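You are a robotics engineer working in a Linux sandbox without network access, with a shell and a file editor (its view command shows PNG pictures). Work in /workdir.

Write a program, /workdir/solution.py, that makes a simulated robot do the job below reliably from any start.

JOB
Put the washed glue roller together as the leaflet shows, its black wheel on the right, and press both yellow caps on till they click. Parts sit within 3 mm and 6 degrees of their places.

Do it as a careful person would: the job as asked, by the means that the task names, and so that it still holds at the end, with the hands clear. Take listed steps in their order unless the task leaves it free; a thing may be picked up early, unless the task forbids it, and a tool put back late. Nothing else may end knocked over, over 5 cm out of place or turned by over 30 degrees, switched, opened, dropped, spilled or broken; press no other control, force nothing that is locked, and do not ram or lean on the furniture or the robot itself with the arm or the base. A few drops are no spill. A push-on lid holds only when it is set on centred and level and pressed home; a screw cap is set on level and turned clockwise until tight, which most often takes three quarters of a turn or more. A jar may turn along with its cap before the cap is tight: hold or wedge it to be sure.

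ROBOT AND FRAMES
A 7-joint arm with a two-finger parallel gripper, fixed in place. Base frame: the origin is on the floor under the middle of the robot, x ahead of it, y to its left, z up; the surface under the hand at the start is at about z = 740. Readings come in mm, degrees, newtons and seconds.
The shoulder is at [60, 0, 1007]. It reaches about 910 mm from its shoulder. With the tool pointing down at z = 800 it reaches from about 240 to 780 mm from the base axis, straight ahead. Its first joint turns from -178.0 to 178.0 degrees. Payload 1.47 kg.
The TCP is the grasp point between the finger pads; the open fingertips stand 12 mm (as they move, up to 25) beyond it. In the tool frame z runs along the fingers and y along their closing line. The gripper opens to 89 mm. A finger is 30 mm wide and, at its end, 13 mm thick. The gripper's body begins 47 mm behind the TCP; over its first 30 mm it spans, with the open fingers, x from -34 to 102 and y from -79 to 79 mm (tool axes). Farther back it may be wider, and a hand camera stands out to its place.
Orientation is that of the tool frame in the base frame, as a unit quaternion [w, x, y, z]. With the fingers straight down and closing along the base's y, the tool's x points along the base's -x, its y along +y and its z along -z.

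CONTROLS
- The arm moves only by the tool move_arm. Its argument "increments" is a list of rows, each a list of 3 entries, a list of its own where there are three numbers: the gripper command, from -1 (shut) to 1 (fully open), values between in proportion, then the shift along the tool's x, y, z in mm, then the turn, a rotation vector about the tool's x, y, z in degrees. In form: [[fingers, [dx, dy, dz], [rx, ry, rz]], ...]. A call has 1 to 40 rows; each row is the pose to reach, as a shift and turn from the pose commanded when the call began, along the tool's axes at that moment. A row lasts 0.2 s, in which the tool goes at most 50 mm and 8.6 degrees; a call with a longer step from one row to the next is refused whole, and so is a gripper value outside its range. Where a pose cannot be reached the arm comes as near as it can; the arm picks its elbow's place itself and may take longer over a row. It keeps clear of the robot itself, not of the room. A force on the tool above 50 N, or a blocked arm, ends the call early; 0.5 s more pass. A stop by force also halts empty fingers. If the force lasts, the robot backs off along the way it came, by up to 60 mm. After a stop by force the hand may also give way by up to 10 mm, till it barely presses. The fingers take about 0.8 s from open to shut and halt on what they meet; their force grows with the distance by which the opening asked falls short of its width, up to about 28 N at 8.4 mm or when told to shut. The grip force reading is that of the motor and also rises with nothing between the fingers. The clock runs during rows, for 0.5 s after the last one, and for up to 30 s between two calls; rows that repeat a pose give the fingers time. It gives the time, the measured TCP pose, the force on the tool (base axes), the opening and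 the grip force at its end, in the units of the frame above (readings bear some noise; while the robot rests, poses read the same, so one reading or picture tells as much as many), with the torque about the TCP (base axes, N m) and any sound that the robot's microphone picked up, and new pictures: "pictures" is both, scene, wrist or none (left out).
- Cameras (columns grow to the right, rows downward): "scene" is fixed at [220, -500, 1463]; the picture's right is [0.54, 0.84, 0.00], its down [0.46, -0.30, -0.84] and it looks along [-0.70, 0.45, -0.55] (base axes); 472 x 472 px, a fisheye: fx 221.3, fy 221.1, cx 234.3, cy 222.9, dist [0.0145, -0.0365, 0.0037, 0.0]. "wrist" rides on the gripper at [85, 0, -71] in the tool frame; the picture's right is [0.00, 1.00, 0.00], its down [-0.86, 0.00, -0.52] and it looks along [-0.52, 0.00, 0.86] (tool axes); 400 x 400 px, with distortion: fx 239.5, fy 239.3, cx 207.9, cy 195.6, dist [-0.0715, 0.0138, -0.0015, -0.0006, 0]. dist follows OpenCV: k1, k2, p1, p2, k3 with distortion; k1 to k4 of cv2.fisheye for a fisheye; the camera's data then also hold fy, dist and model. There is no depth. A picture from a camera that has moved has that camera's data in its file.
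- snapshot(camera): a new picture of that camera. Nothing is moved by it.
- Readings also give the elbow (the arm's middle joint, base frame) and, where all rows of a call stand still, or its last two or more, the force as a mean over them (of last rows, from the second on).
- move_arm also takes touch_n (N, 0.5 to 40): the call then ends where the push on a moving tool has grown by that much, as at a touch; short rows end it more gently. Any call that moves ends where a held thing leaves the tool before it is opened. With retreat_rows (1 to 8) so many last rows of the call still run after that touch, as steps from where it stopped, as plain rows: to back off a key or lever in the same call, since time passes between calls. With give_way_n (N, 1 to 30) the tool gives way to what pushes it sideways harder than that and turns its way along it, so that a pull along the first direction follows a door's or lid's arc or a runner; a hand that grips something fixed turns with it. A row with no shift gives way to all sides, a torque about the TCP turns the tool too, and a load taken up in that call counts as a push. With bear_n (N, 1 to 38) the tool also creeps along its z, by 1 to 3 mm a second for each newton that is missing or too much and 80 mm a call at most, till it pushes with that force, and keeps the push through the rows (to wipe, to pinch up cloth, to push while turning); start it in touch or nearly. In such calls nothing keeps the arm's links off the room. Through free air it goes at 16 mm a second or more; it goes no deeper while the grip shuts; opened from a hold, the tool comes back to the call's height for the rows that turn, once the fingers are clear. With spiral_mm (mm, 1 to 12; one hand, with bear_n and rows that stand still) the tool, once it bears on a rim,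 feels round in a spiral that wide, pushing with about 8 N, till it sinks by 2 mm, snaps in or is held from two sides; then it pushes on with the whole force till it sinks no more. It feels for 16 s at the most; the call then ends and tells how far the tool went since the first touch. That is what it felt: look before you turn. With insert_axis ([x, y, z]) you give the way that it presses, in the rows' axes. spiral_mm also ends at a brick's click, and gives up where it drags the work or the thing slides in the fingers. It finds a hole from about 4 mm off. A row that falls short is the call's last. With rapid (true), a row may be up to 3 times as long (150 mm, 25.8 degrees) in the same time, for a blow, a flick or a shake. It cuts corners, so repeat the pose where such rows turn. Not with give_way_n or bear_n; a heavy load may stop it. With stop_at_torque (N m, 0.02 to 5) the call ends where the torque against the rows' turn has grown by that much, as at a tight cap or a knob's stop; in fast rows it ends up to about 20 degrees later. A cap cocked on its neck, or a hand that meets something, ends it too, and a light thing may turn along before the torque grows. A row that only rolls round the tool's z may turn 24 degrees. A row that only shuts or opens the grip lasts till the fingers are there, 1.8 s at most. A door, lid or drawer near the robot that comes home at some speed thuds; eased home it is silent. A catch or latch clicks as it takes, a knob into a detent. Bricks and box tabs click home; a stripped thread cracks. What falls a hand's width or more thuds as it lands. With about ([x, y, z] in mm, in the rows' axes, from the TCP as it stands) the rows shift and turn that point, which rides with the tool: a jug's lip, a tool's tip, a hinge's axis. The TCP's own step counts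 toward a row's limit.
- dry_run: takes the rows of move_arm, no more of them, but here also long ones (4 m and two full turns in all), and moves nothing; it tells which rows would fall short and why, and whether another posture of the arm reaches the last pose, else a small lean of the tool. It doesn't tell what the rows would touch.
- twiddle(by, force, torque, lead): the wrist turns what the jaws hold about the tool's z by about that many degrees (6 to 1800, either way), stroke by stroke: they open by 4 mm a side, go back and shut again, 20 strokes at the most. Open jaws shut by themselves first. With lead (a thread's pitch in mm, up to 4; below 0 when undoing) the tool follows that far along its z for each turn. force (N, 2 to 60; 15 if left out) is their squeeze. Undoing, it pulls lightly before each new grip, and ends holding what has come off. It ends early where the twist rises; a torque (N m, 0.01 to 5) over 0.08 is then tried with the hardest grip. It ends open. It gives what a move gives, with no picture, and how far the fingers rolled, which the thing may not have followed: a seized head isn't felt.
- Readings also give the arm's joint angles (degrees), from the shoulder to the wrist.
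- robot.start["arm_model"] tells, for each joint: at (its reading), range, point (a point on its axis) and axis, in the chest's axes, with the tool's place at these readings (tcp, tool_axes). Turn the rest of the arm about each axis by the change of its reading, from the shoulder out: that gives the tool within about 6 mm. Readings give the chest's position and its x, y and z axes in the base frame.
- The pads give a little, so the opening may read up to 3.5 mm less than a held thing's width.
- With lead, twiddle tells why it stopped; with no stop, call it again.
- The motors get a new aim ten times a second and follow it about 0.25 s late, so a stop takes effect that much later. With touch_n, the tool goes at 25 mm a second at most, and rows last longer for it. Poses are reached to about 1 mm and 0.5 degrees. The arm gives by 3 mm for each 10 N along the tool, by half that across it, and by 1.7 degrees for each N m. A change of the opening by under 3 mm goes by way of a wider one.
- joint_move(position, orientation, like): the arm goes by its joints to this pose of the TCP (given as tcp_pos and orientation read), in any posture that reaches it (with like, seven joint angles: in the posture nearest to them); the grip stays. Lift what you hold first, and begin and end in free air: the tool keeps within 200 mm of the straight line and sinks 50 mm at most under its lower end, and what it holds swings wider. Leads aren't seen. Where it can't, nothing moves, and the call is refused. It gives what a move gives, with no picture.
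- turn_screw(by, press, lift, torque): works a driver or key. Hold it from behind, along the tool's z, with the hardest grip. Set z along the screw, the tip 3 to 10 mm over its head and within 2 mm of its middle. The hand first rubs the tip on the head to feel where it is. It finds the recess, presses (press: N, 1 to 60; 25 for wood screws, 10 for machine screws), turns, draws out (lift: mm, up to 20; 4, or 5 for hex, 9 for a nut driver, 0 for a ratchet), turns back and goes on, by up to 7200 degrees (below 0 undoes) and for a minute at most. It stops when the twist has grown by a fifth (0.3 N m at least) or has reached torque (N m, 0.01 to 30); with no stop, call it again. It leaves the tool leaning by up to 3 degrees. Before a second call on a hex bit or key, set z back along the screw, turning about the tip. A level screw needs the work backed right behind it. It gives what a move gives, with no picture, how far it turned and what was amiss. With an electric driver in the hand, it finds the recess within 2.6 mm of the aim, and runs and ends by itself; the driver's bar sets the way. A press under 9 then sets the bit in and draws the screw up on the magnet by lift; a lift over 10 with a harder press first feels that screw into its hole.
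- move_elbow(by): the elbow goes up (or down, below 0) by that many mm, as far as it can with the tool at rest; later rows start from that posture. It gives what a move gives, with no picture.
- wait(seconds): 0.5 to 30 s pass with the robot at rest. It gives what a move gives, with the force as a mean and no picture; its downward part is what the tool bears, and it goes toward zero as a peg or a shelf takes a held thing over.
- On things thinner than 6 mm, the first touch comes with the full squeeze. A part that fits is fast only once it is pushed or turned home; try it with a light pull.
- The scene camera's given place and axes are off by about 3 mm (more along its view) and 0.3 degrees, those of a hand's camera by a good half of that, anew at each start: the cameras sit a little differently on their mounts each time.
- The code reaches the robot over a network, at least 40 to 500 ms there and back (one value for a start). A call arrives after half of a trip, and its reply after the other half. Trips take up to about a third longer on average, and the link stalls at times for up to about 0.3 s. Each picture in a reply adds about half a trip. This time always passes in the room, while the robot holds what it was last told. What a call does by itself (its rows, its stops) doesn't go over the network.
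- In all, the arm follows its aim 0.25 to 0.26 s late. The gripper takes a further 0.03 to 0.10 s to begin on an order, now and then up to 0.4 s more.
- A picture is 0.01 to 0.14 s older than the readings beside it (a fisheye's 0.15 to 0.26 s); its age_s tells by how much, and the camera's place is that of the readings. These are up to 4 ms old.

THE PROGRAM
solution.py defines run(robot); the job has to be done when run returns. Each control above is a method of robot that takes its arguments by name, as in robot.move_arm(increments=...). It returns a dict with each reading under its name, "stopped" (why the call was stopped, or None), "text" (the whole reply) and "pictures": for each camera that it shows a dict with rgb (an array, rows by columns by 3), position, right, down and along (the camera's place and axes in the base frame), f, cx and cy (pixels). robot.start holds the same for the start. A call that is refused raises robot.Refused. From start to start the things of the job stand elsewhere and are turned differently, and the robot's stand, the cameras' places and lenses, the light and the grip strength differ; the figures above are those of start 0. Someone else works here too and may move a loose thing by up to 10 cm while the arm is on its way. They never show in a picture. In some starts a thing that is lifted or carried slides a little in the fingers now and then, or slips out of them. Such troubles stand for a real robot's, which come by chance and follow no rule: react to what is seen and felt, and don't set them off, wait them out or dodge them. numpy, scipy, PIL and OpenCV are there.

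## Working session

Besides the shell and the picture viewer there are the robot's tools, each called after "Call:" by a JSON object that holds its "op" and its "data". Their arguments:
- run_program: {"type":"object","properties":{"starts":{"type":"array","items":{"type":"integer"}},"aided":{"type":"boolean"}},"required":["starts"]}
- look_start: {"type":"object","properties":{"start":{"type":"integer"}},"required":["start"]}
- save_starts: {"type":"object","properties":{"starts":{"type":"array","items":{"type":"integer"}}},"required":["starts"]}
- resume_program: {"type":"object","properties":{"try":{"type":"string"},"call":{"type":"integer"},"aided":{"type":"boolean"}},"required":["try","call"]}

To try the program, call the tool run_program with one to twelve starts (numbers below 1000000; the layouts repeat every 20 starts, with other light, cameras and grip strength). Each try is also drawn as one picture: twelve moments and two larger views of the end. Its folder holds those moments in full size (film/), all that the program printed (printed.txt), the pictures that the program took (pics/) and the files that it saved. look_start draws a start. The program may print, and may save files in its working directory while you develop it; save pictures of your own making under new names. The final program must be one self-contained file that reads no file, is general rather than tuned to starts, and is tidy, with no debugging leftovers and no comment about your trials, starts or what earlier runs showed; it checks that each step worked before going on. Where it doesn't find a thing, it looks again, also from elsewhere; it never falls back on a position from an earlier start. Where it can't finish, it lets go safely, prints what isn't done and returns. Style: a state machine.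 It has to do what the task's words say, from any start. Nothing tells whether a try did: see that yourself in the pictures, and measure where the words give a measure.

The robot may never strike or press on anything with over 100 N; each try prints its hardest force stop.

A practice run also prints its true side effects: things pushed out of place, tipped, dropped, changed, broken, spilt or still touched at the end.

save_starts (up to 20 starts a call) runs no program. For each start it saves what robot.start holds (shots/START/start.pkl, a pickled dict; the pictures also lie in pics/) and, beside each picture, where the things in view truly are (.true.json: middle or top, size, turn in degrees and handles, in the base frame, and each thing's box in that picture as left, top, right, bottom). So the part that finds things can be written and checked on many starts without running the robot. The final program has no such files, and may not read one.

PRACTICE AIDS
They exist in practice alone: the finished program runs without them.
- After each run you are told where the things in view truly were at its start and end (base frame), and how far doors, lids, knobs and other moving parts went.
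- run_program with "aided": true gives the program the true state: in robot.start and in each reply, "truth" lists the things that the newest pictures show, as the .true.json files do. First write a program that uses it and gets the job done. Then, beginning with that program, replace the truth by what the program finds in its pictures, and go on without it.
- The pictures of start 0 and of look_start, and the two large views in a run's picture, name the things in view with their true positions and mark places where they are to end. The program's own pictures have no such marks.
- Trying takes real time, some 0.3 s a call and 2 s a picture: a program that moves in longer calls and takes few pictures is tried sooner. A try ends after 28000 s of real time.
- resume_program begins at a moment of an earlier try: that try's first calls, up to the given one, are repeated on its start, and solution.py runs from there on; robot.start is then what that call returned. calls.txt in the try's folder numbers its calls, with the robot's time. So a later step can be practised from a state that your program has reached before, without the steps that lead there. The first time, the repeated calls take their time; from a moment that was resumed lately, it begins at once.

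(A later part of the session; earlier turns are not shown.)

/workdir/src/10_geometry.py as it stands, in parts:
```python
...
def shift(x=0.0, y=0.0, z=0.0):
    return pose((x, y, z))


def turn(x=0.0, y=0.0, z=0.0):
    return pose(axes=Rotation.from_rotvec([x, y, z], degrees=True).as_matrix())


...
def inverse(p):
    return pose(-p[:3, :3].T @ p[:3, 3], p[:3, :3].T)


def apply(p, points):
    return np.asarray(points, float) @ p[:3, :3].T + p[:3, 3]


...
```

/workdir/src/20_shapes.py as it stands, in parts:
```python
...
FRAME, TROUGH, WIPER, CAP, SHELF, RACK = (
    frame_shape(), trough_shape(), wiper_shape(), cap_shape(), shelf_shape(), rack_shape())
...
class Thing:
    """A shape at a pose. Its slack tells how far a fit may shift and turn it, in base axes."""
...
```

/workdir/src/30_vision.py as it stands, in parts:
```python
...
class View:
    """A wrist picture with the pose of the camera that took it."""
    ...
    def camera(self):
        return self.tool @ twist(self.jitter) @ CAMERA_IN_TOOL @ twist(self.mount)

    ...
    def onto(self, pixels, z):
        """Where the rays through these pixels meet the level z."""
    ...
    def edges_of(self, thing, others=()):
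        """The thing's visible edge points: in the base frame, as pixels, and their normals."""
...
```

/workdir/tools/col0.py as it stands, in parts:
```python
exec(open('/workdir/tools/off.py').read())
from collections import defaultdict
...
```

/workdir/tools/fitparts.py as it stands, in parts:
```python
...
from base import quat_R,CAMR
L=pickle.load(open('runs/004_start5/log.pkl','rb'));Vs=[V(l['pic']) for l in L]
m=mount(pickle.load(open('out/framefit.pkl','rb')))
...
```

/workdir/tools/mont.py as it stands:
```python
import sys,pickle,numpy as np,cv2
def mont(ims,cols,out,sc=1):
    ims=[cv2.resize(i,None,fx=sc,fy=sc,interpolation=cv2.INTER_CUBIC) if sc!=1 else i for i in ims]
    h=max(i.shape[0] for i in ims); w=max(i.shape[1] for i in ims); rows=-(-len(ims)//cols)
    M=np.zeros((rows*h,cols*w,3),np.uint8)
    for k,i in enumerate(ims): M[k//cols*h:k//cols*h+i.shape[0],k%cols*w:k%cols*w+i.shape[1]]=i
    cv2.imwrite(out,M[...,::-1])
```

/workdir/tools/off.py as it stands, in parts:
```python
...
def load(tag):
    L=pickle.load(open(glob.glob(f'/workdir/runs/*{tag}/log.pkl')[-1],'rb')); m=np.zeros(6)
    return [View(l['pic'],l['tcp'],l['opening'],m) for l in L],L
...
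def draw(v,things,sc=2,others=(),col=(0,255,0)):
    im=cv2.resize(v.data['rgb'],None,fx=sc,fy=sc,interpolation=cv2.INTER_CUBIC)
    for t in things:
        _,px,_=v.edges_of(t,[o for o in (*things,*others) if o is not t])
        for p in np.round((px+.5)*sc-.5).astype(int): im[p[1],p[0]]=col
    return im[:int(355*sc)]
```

View /workdir/out/a.png

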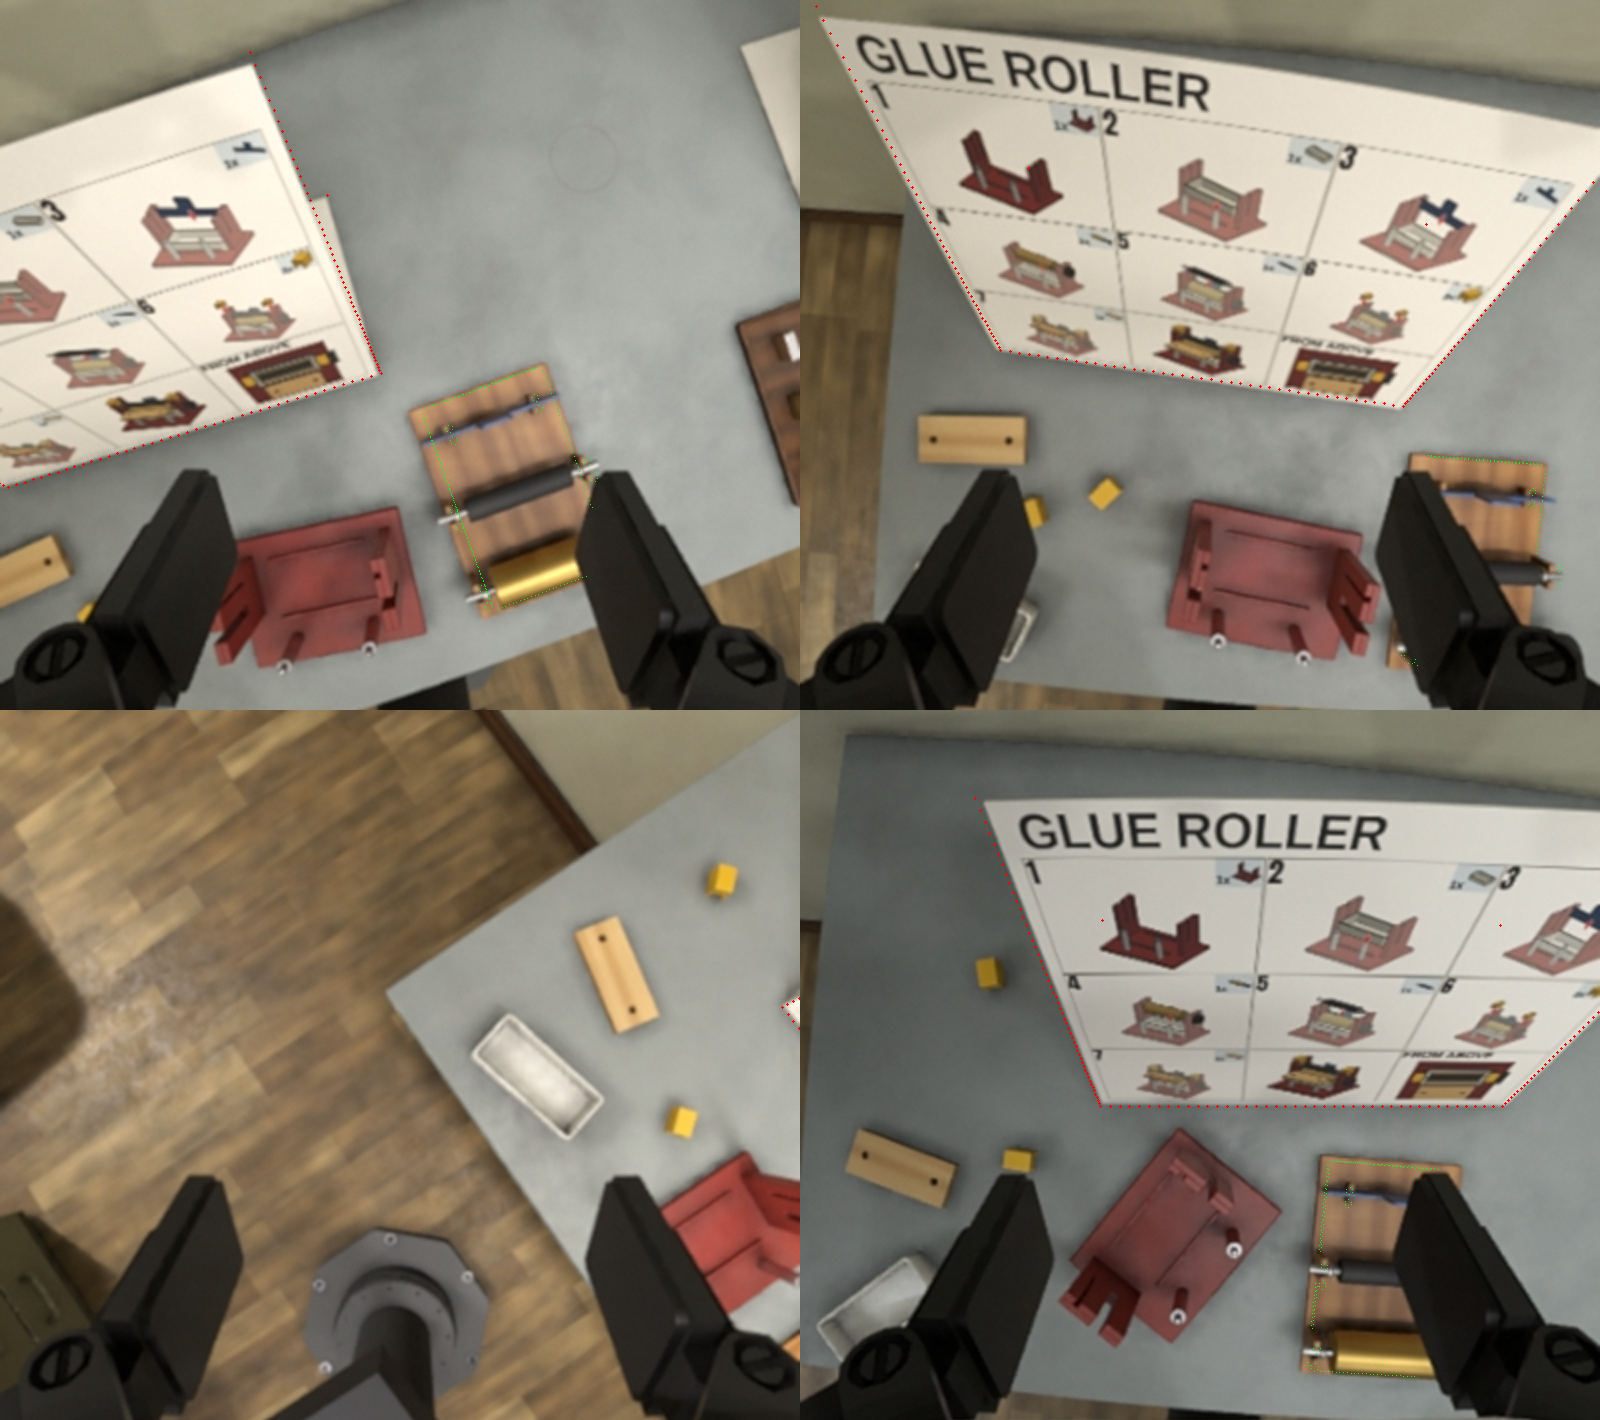

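```bash
cd /workdir && cat > tools/t2.py <<'EOF'
exec(open('/workdir/tools/off.py').read())
L=pickle.load(open('runs/008_start5/log.pkl','rb'))
m=np.array([-0.58,2.15,-0.76,-0.2,0.01,0.15])
V=[View(l['pic'],l['tcp'],l['opening'],m) for l in L]
L4=pickle.load(open('runs/004_start5/log.pkl','rb'))
print(type(L4[0]), L4[0].keys() if isinstance(L4[0],dict) else len(L4[0]))
rack=Thing(RACK,shift(424,-240,740)@turn(z=-90))
for i,v in enumerate(V):
    print(i,len(v.edges_of(rack)[0]),v.camera[:3,3].round(),end=' | ')
EOF
python3 tools/t2.py; sed -n 1,40p tools/ex3.py; sed -n 1,30p tools/base.py | cut -c1-200
```

```text
<class 'dict'> dict_keys(['tag', 'pic', 'read', 'truth'])
0 189 [ 346. -212.  956.] | 1 168 [ 341. -209.  932.] | 2 80 [400.   4. 973.] | 3 58 [403.   5. 962.] | 4 59 [406.   3. 963.] | 5 48 [405.   3. 948.] | 6 156 [ 406.    4. 1040.] | 7 233 [ 427. -270.  955.] | 8 228 [ 428. -267.  930.] | 9 83 [405.  -1. 971.] | 10 57 [405.  -1. 963.] | 11 58 [404.  -1. 963.] | 12 47 [405.   0. 950.] | 13 124 [ 406.    1. 1022.] | 14 0 [519. 250. 917.] | 15 0 [514. 248. 894.] | 16 116 [ 478. -109.  965.] | 17 114 [ 475. -109.  956.] | 18 112 [ 475. -110.  956.] | 19 109 [ 475. -111.  945.] | 20 109 [ 476. -109.  943.] | 21 117 [ 476. -109.  969.] | 22 132 [ 477. -110.  990.] | 23 0 [529.  88. 905.] | 24 0 [530.  87. 889.] | 25 0 [493.  31. 954.] | 26 0 [494.  29. 951.] | 27 0 [493.  28. 951.] | 28 0 [494.  29. 945.] | 29 0 [494.  29. 943.] | 30 0 [496.  26. 964.] | 31 0 [495.  29. 991.] | 32 0 [499. 373. 900.] | 33 0 [495. 371. 883.] | 34 84 [352.  64. 921.] | 35 84 [356.  61. 917.] | 36 84 [359.  62. 917.] | 37 77 [360.  62. 912.] | 38 69 [356.  62. 903.] | 39 184 [ 357.   63. 1013.] | def run(robot):
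    A=Arm2(robot)
    def show(tag):
        o=A.last; print(tag,o['t'],o['tcp_pos'],o['wrist_force'],o['wrist_torque'],o['gripper_width'],o['grasp_force'],o['stopped'],{k:v for k,v in o.items() if k not in('pictures','text','truth','t','tcp_pos','wrist_force','wrist_torque','gripper_width','grasp_force','stopped','orientation','joint angles','elbow','chest position','chest axes')})
    A.go([420,-60,1000],down(90))
    A.go([360,150,900],down(90))
    for g in (1,.6,.3,0,-.3,-.55,-.8,-1):
        A.go([360,150,790],down(90),g=g,hold=4); show(f'g {g}'); A.snap(f'g {g}')
        A.go([360,150,772],down(90))
        o=A.go([360,150,745],down(90),step=1.5,touch_n=3); show('touch'); 
        if g==1: print(o['text'])
        A.last=robot.wait(seconds=1); show('wait'); A.snap('down')
        A.last=robot.move_arm(increments=[[g,[0,0,-10],[0,0,0]]]*2); show('up10'); A.cp=A.p; A.snap('up')
    A.go([360,150,920],down(90),g=1)
    Rf=Rz(-97); F=np.array([388.2,-26,740.])+Rf@[0,14,0]
    p=F+Rf@[0,24,185];R=down(83)
    A.go(p,R,g=-.9,hold=2); A.snap('m0')
    for d,r in [([0,0,0],0),([.3,0,0],0),([.6,0,0],0),([1.2,0,0],0),([.9,0,0],0),([0,0,0],0),([0,.3,0],0),([0,.6,0],0),([0,1.2,0],0),([0,.9,0],0),([0,0,0],0),([0,0,0],.2),([0,0,0],.4),([0,0,0],.2),([0,0,0],0),([0,0,-5],0),([0,0,-10],0),([0,0,-20],0),([0,0,-10],0),([0,0,0],0),([40,0,40],0),([0,0,0],0),([-40,0,40],0),([0,0,0],0),([0,40,40],20),([0,0,0],0)]:
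        A.go(p+d,Rz(r)@R,hold=1); A.snap('m'); A.log[-1]['cmd']=(A.cp,A.cR)
    A.save()
import numpy as np, pickle, os, time
from scipy.spatial.transform import Rotation as Rot
def quat_R(q): return Rot.from_quat([q[1],q[2],q[3],q[0]]).as_matrix()
def R_quat(R):
    q=Rot.from_matrix(R).as_quat(); return [float(q[3]),float(q[0]),float(q[1]),float(q[2])]
def unit(v): v=np.asarray(v,float); return v/np.linalg.norm(v)
def down(yaw):
    c,s=np.cos(np.radians(yaw)),np.sin(np.radians(yaw))
    return np.array([[c,s,0],[s,-c,0],[0,0,-1.]])
CAMP=np.array([85,0,-71.]); 
CAMR=np.array([[0,1,0],[-.8556,0,-.5178],[-.5178,0,.8556]]).T
def look_pose(cam,target,downhint):
    a=unit(np.array(target,float)-cam); d=np.array(downhint,float); d=unit(d-a*(d@a)); r=np.cross(d,a)
    R=np.c_[r,d,a]@CAMR.T
    R=Rot.from_matrix(R).as_matrix()
    return np.array(cam,float)-R@CAMP,R
class Arm:
    def __init__(s,robot):
        s.r=robot; s.last=robot.start; s.g=1.0; s.log=[]
    @property
    def p(s): return np.array(s.last['tcp_pos'],float)
    @property
    def R(s): return quat_R(s.last['orientation'])
    def go(s,p,R,g=None,step=40,rs=8,pictures=None,hold=0,**kw):
        if g is not None: s.g=g
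        p0,R0=s.p,s.R
        d=R0.T@(np.array(p)-p0); rv=Rot.from_matrix(R0.T@R).as_rotvec(degrees=True)
        n=int(max(1,np.ceil(np.linalg.norm(d)/step),np.ceil(np.linalg.norm(rv)/rs)))
        n=min(n,40-hold)
        rows=[[s.g,list(d*k/n),list(rv*k/n)] for k in range(1,n+1)]
```

```bash
cd /workdir && cat > tools/t2.py <<'EOF'
exec(open('/workdir/tools/off.py').read())
L=pickle.load(open('runs/008_start5/log.pkl','rb'))
m=np.array([-0.58,2.15,-0.76,-0.2,0.01,0.15])
V=[View(l['pic'],l['tcp'],l['opening'],m) for l in L]
rack=Thing(RACK,shift(424,-240,740)@turn(z=-90))
mont([draw(V[i],[rack],2.2) for i in (0,7,8,22)],2,'out/a.png')
EOF
python3 tools/t2.py
```

```text
(no output)
```

View /workdir/out/a.png

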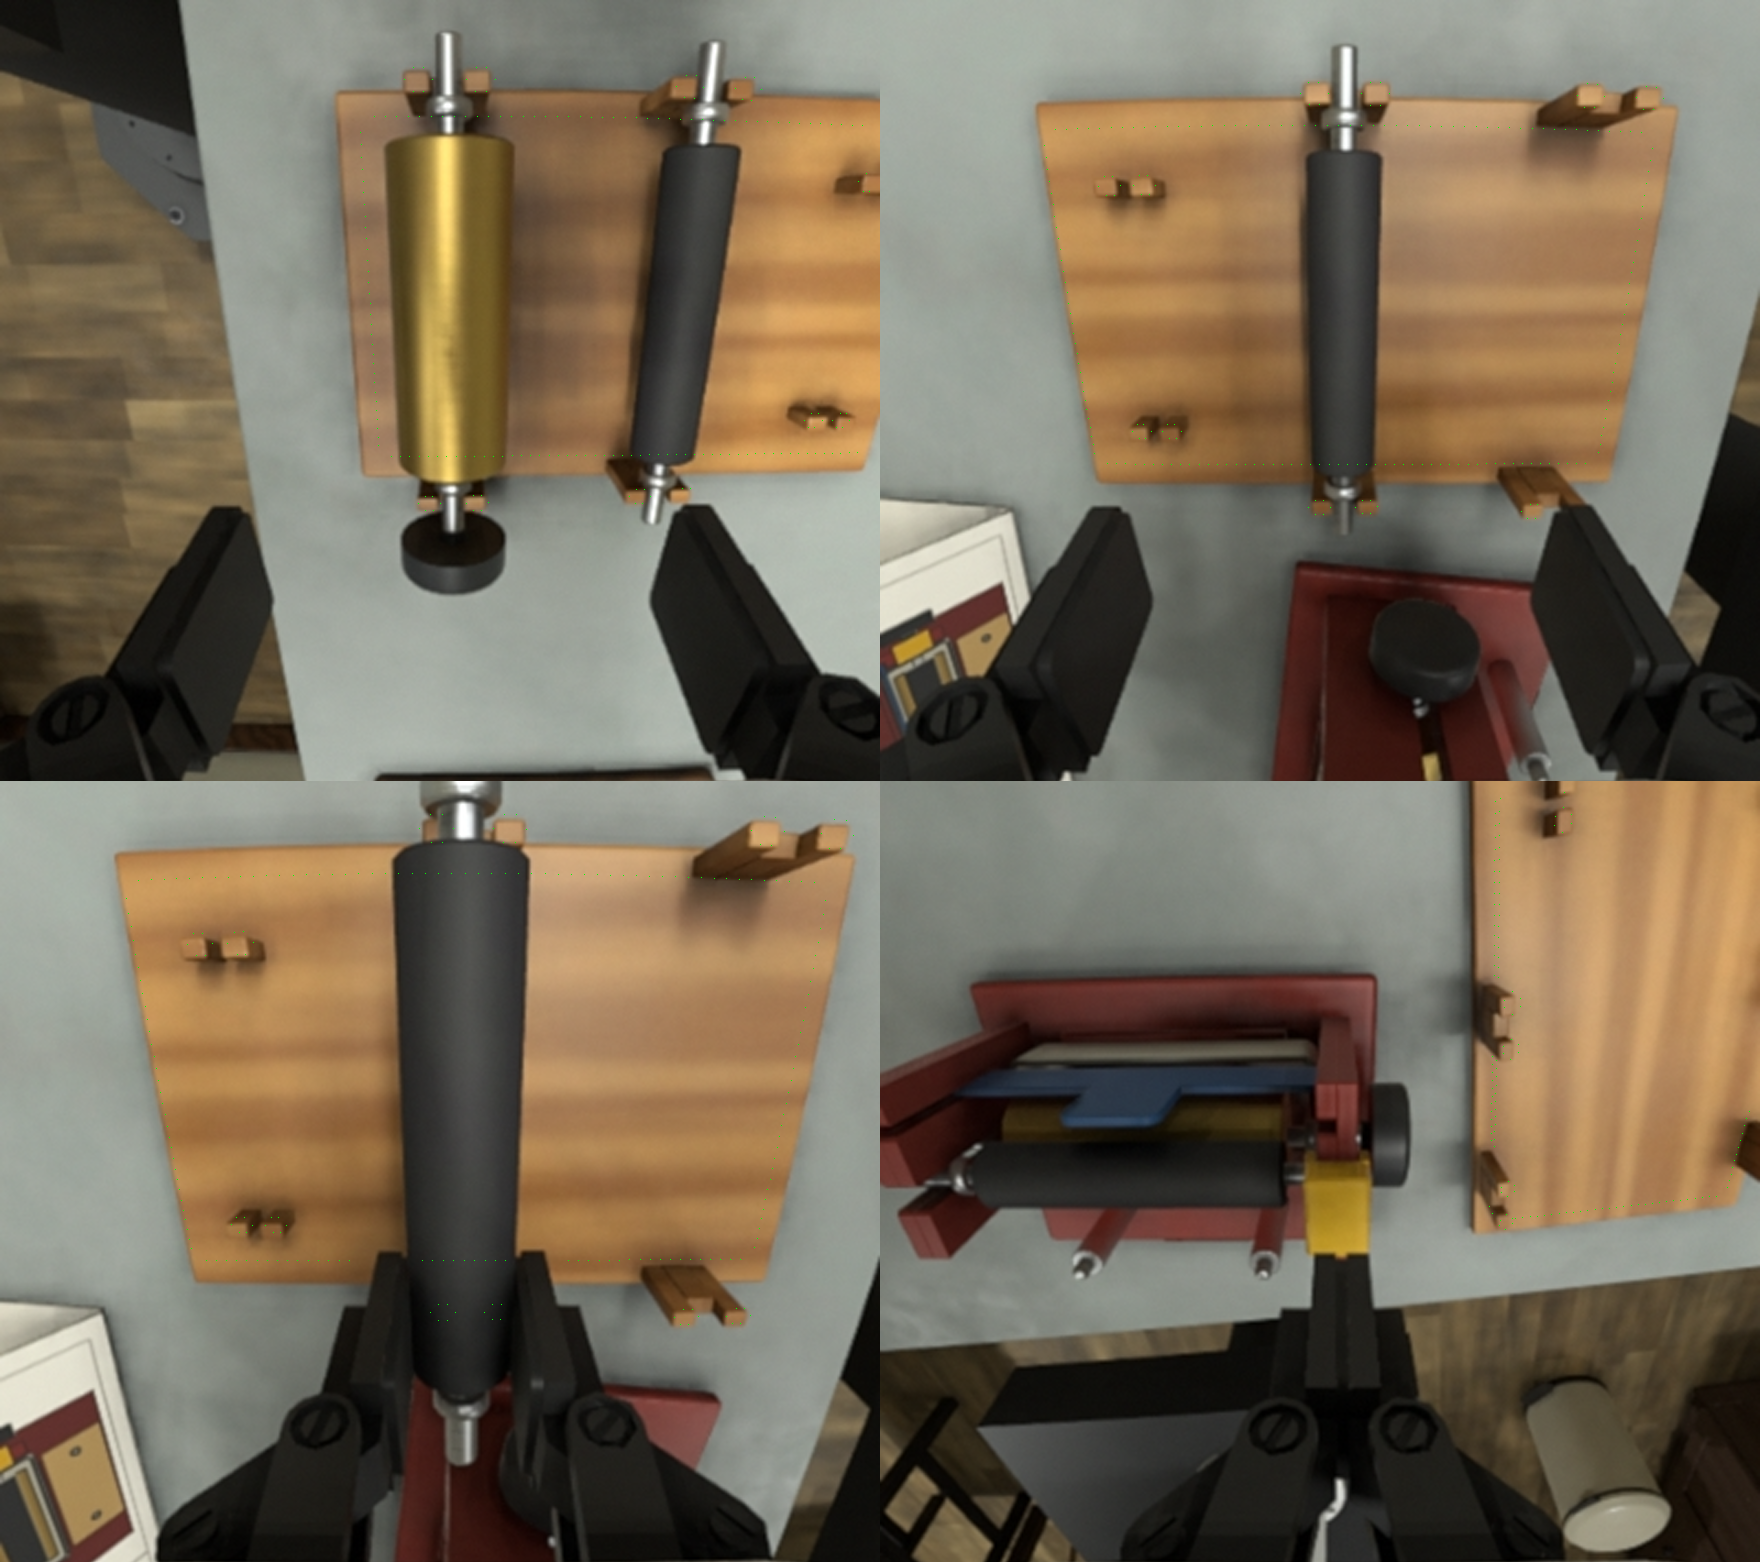

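```bash
cd /workdir && cat >> tools/t2.py <<'EOF'
def bp(v,pts,off,z): 
    p=(np.array(pts,float)-off+.5)/2.2-.5; print(apply(inverse(rack.pose),v.onto(p,740+z)).round(1).tolist())
bp(V[7],[(1037,103),(1677,107),(1611,482),(1098,482)],(880,0),8)
bp(V[0],[(336,92),(362,476),(865,470)],(0,0),8)
for z in (16,20,24): bp(V[7],[(1095,181),(1118,196),(1130,181),(1153,196),(1130,427),(1150,439),(1162,427),(1182,439)],(880,0),z)
for z in (40,44,48): bp(V[7],[(1304,86),(1327,104),(1366,86),(1389,104),(1312,502),(1376,514)],(880,0),z);bp(V[0],[(404,72),(428,89),(466,72),(490,89)],(0,0),z)
EOF
python3 tools/t2.py
```

```text
[[73.5, 107.2, 8.0], [73.5, -118.9, 8.0], [-74.5, -120.8, 8.0], [-74.1, 107.8, 8.0]]
[[-72.8, -119.7, 8.0], [74.6, -120.1, 8.0], [73.9, 108.6, 8.0]]
[[46.9, 86.5, 16.0], [41.8, 78.9, 16.0], [46.6, 74.1, 16.0], [41.6, 66.5, 16.0], [-45.0, 86.1, 16.0], [-50.2, 78.5, 16.0], [-45.0, 72.9, 16.0], [-50.2, 65.3, 16.0]]
[[46.6, 84.8, 20.0], [41.6, 77.4, 20.0], [46.3, 72.6, 20.0], [41.4, 65.2, 20.0], [-43.5, 84.4, 20.0], [-48.6, 77.0, 20.0], [-43.5, 71.5, 20.0], [-48.6, 64.0, 20.0]]
[[46.2, 83.1, 24.0], [41.4, 75.9, 24.0], [46.0, 71.2, 24.0], [41.2, 63.9, 24.0], [-41.9, 82.8, 24.0], [-47.0, 75.5, 24.0], [-41.9, 70.1, 24.0], [-47.0, 62.8, 24.0]]
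[[69.8, 11.7, 40.0], [65.1, 5.0, 40.0], [69.9, -6.3, 40.0], [65.2, -13.1, 40.0], [-66.0, 11.4, 40.0], [-71.3, -12.8, 40.0]]
[[-70.8, -93.2, 40.0], [-66.3, -86.3, 40.0], [-70.7, -75.2, 40.0], [-66.3, -68.2, 40.0]]
[[68.9, 11.5, 44.0], [64.3, 5.0, 44.0], [69.0, -6.1, 44.0], [64.4, -12.8, 44.0], [-63.8, 11.2, 44.0], [-68.9, -12.4, 44.0]]
[[-69.8, -92.8, 44.0], [-65.5, -86.1, 44.0], [-69.7, -75.3, 44.0], [-65.4, -68.4, 44.0]]
[[68.0, 11.2, 48.0], [63.5, 4.9, 48.0], [68.1, -5.9, 48.0], [63.6, -12.4, 48.0], [-61.6, 11.0, 48.0], [-66.6, -12.1, 48.0]]
[[-68.9, -92.5, 48.0], [-64.6, -85.9, 48.0], [-68.8, -75.3, 48.0], [-64.5, -68.6, 48.0]]
```

```bash
cd /workdir && python3 - <<'EOF'
import pickle
st=pickle.load(open('shots/5/start.pkl','rb'))
print(st['arm_model']); print(st['text'][:1500]); print(st['pictures']['wrist'].keys())
EOF
sed -n 1,200p runs/008_start5/printed.txt | cut -c1-260 | sed -n '18,75p'
```

```text
out t=134.7 off=[ 0.68  0.83 -0.93  0.02 -0.07 -0.06] z=953.0 F=[ 0.5 -0.3  0.3] M=[0.02, -0.03, -0.01] w=48.7 g=0.0  
pick [ 424.12 -239.11  773.97   -0.      0.     89.99] 0.85056376 137
down t=149.0 off=[-1.52 -2.77  0.13  0.1  -0.02 -0.25] z=793.2 F=[-0.2  0.6 -0.2] M=[0.01, 0.01, 0.01] w=40.2 g=0.0  
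shut t=150.4 off=[-1.22 -0.17  1.3  -0.39 -0.18 -0.13] z=792.1 F=[-2.49  0.03  0.34] M=[0.04, 0.1, -0.03] w=23.8 g=20.9  
lifted t=152.6 off=[-2.13 -2.67  0.12  0.02 -0.26 -0.25] z=843.1 F=[ 0.24  0.48 -1.34] M=[0.04, 0.0, -0.03] w=23.8 g=20.7  
held [-1.26  0.03  0.88 -0.41 -0.2  -0.06] 0.939759 83
  sight [ 0.09  0.46 37.98  0.01 -0.48 -0.05] sup 0.97 285 0.94 82 frame [402.05 -29.   739.39 -97.13]
  sight [ 0.39  0.88 29.82  0.04  0.21 -0.06] sup 0.94 286 0.93 83 frame [402.26 -28.13 739.21 -96.95]
  sight [-0.05 -0.38 31.13  0.12  0.78 -0.15] sup 0.97 283 0.91 83 frame [403.02 -28.45 738.95 -97.03]
in t=166.5 off=[ 0.27 -0.06  0.    0.21 -0.08 -0.12] z=863.7 F=[-0.8  0.2 -0.4] M=[-0.08, 0.04, 0.01] w=23.8 g=21.2 stopped in row 8: the force on the tool changed by as much as was aske 
  sight [-0.26  0.5  18.2  -0.04  0.33  0.16] sup 0.93 269 0.90 79 frame [402.71 -27.9  739.4  -97.07]
open t=168.2 off=[ 0.23  0.15 -0.34  0.14 -0.06 -0.06] z=864.2 F=[ 0.09  0.16 -0.33] M=[-0.03, 0.02, -0.01] w=32.1 g=0.0  
out t=171.6 off=[ 0.98  0.83 -2.33 -0.03 -0.04  0.01] z=936.3 F=[ 0.3 -1.   0.1] M=[0.02, -0.01, 0.0] w=32.1 g=0.1  
pick [440.53 217.15 749.94   0.    -0.   -67.87] 0.8699787 102
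down t=182.6 off=[-2.34 -0.15 -0.26  0.36 -0.05  0.23] z=772.2 F=[ 0.5 -0.7  0.5] M=[0.01, -0.03, 0.04] w=36.0 g=0.1  
shut t=184.2 off=[-2.38 -0.05 -0.36  0.36 -0.05  0.23] z=772.3 F=[-0.17 -0.1   0.01] M=[0.03, -0.04, 0.01] w=19.3 g=21.2  
lifted t=186.4 off=[-3.9  -0.02  0.14  0.36 -0.05  0.23] z=821.8 F=[-0.05 -0.12 -0.17] M=[-0.03, -0.01, -0.01] w=19.3 g=20.6  
held [ 0.04  0.43 -1.66  0.62 -0.4   0.23] 1.0 49
  sight [-0.55  1.19 23.29 -0.49 -0.35 -0.39] sup 0.80 325 0.98 49 frame [402.44 -27.47 739.2  -96.74]
  sight [ 0.11 -0.28 13.3   0.17 -0.22 -0.11] sup 0.78 281 0.98 49 frame [402.09 -27.77 739.41 -96.7 ]
  sight [ 1.06 -0.63 13.45  0.02  0.18 -0.14] sup 0.78 294 0.96 49 frame [402.29 -27.19 739.87 -96.78]
in t=196.4 off=[-0.49  1.28  0.09  0.15 -0.03 -0.07] z=872.3 F=[1.2 1.3 1.1] M=[0.01, -0.03, 0.02] w=19.3 g=21.0 stopped in row 9: the force on the tool changed by as much as was aske 
  sight [ 0.39 -0.13  2.99  0.67  0.4  -0.  ] sup 0.84 257 0.81 43 frame [401.81 -28.55 739.41 -96.76]
s: [-9.1, -15.4, -7.4, 149.8, -3.0, 45.9, -7.1]
elbow: [31.3, -2.6, 1304.9]
joints allow a turn about the tool's z of: [190.0, -210.0]
the tool went since the first touch: [0.6, 0.7, -1.0]
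chest position: [0.7, -0.6, 1006.2]
chest axes: [[1.0, 0.0, 0.0001], [0.0, 1.0, 0.0], [-0.0001, 0.0, 1.0]]
heard: snap
stopped in row 5: it sank and bears again, or is held from two sides; the commanded pose is now the measured one
spiral t=199.0 off=[0. 0. 0. 0. 0. 0.] z=870.8 F=[-1.57  1.54 10.41] M=[0.03, -0.03, 0.0] w=19.3 g=20.9 stopped in row 5: it sank and bears again, or is held from two sides;  
  sight [ 0.07  0.04  1.31  0.47 -0.2  -0.08] sup 0.77 238 0.97 38 frame [402.22 -27.6  738.82 -96.86]
open t=200.6 off=[-0.04 -0.5  -0.19  0.02 -0.06 -0.07] z=870.8 F=[-0.07 -0.29  0.28] M=[-0.01, 0.05, 0.02] w=29.4 g=0.0  
top t=206.6 off=[ 0.74  0.11 -0.05  0.02 -0.06 -0.07] z=883.3 F=[-0.2 -0.1  0.7] M=[-0.01, -0.04, -0.03] w=0.0 g=17.0 stopped in row 11: the force on the tool changed by as much as was ask 
06]
gripper_width: 0.0
grasp_force: 14.8
joint angles: [-9.1, -16.5, -7.4, 148.5, -3.0, 48.2, -7.2]
elbow: [24.8, -0.9, 1301.2]
joints allow a turn about the tool's z of: [190.0, -210.0]
chest position: [-0.2, 0.7, 1006.8]
chest axes: [[1.0, 0.0, 0.0008], [0.0, 1.0, -0.0002], [-0.0008, 0.0002, 1.0]]
press t=209.2 off=[ 1.26  0.25  0.25 -0.09  0.06  0.04] z=883.0 F=[-13.3    3.49  27.43] M=[0.11, 0.3, 0.06] w=0.0 g=14.8  
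pick [ 466.92  143.73  749.94    0.      0.   -131.72] 0.95098037 102
down t=220.9 off=[-1.15  1.6   4.44 -0.12 -0.32  0.22] z=767.5 F=[ 0.2  0.5 -0.4] M=[0.03, -0.02, 0.0] w=35.4 g=0.1  
shut t=222.5 off=[-1.06  1.4   4.44 -0.12 -0.32  0.22] z=767.5 F=[-0.07 -0.03 -0.39] M=[0.0, -0.05, 0.0] w=19.6 g=21.0  
lifted t=224.7 off=[ 0.45  0.99  4.64 -0.12 -0.32  0.22] z=817.3 F=[ 0.03 -0.38  0.17] M=[-0.01, -0.01, -0.01] w=19.6 g=20.9  
held [-0.81 -0.35  3.59  0.75 -2.57 -0.06] 0.788637 66
  sight [-0.93 -2.42 16.05 -1.34  0.22  1.19] sup 0.65 275 0.75 58 frame [402.49 -27.68 740.16 -97.24]
  sight [-0.68  0.35 10.97  0.36  0.44  0.46] sup 0.68 273 0.51 76 frame [402.78 -27.18 740.44 -97.38]
  sight [ 0.82  0.35 11.56  0.33 -0.18  0.01] sup 0.70 297 0.66 64 frame [402.52 -27.68 740.96 -97.28]
in t=234.1 off=[ 0.98 -0.06  0.07 -0.06  0.04  0.02] z=872.0 F=[ 0.6  1.5 -0.7] M=[0.03, -0.02, 0.06] w=19.6 g=20.8 stopped in row 7: the force on the tool changed by as much as was aske 
  sight [-0.36  0.69  4.63  0.29 -0.06 -0.13] sup 0.67 229 0.66 48 frame [402.9  -27.59 741.27 -97.1 ]
 [-0.016, 0.997, -0.074, 0.004]
wrist_force: [-5.5, 2.9, 10.0]
mean force: [-4.1, 2.43, 9.49]
wrist_torque: [0.05, 0.06, 0.05]Traceback (most recent call last):
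  File "<stdin>", line 3, in <module>
KeyError: 'arm_model'
```

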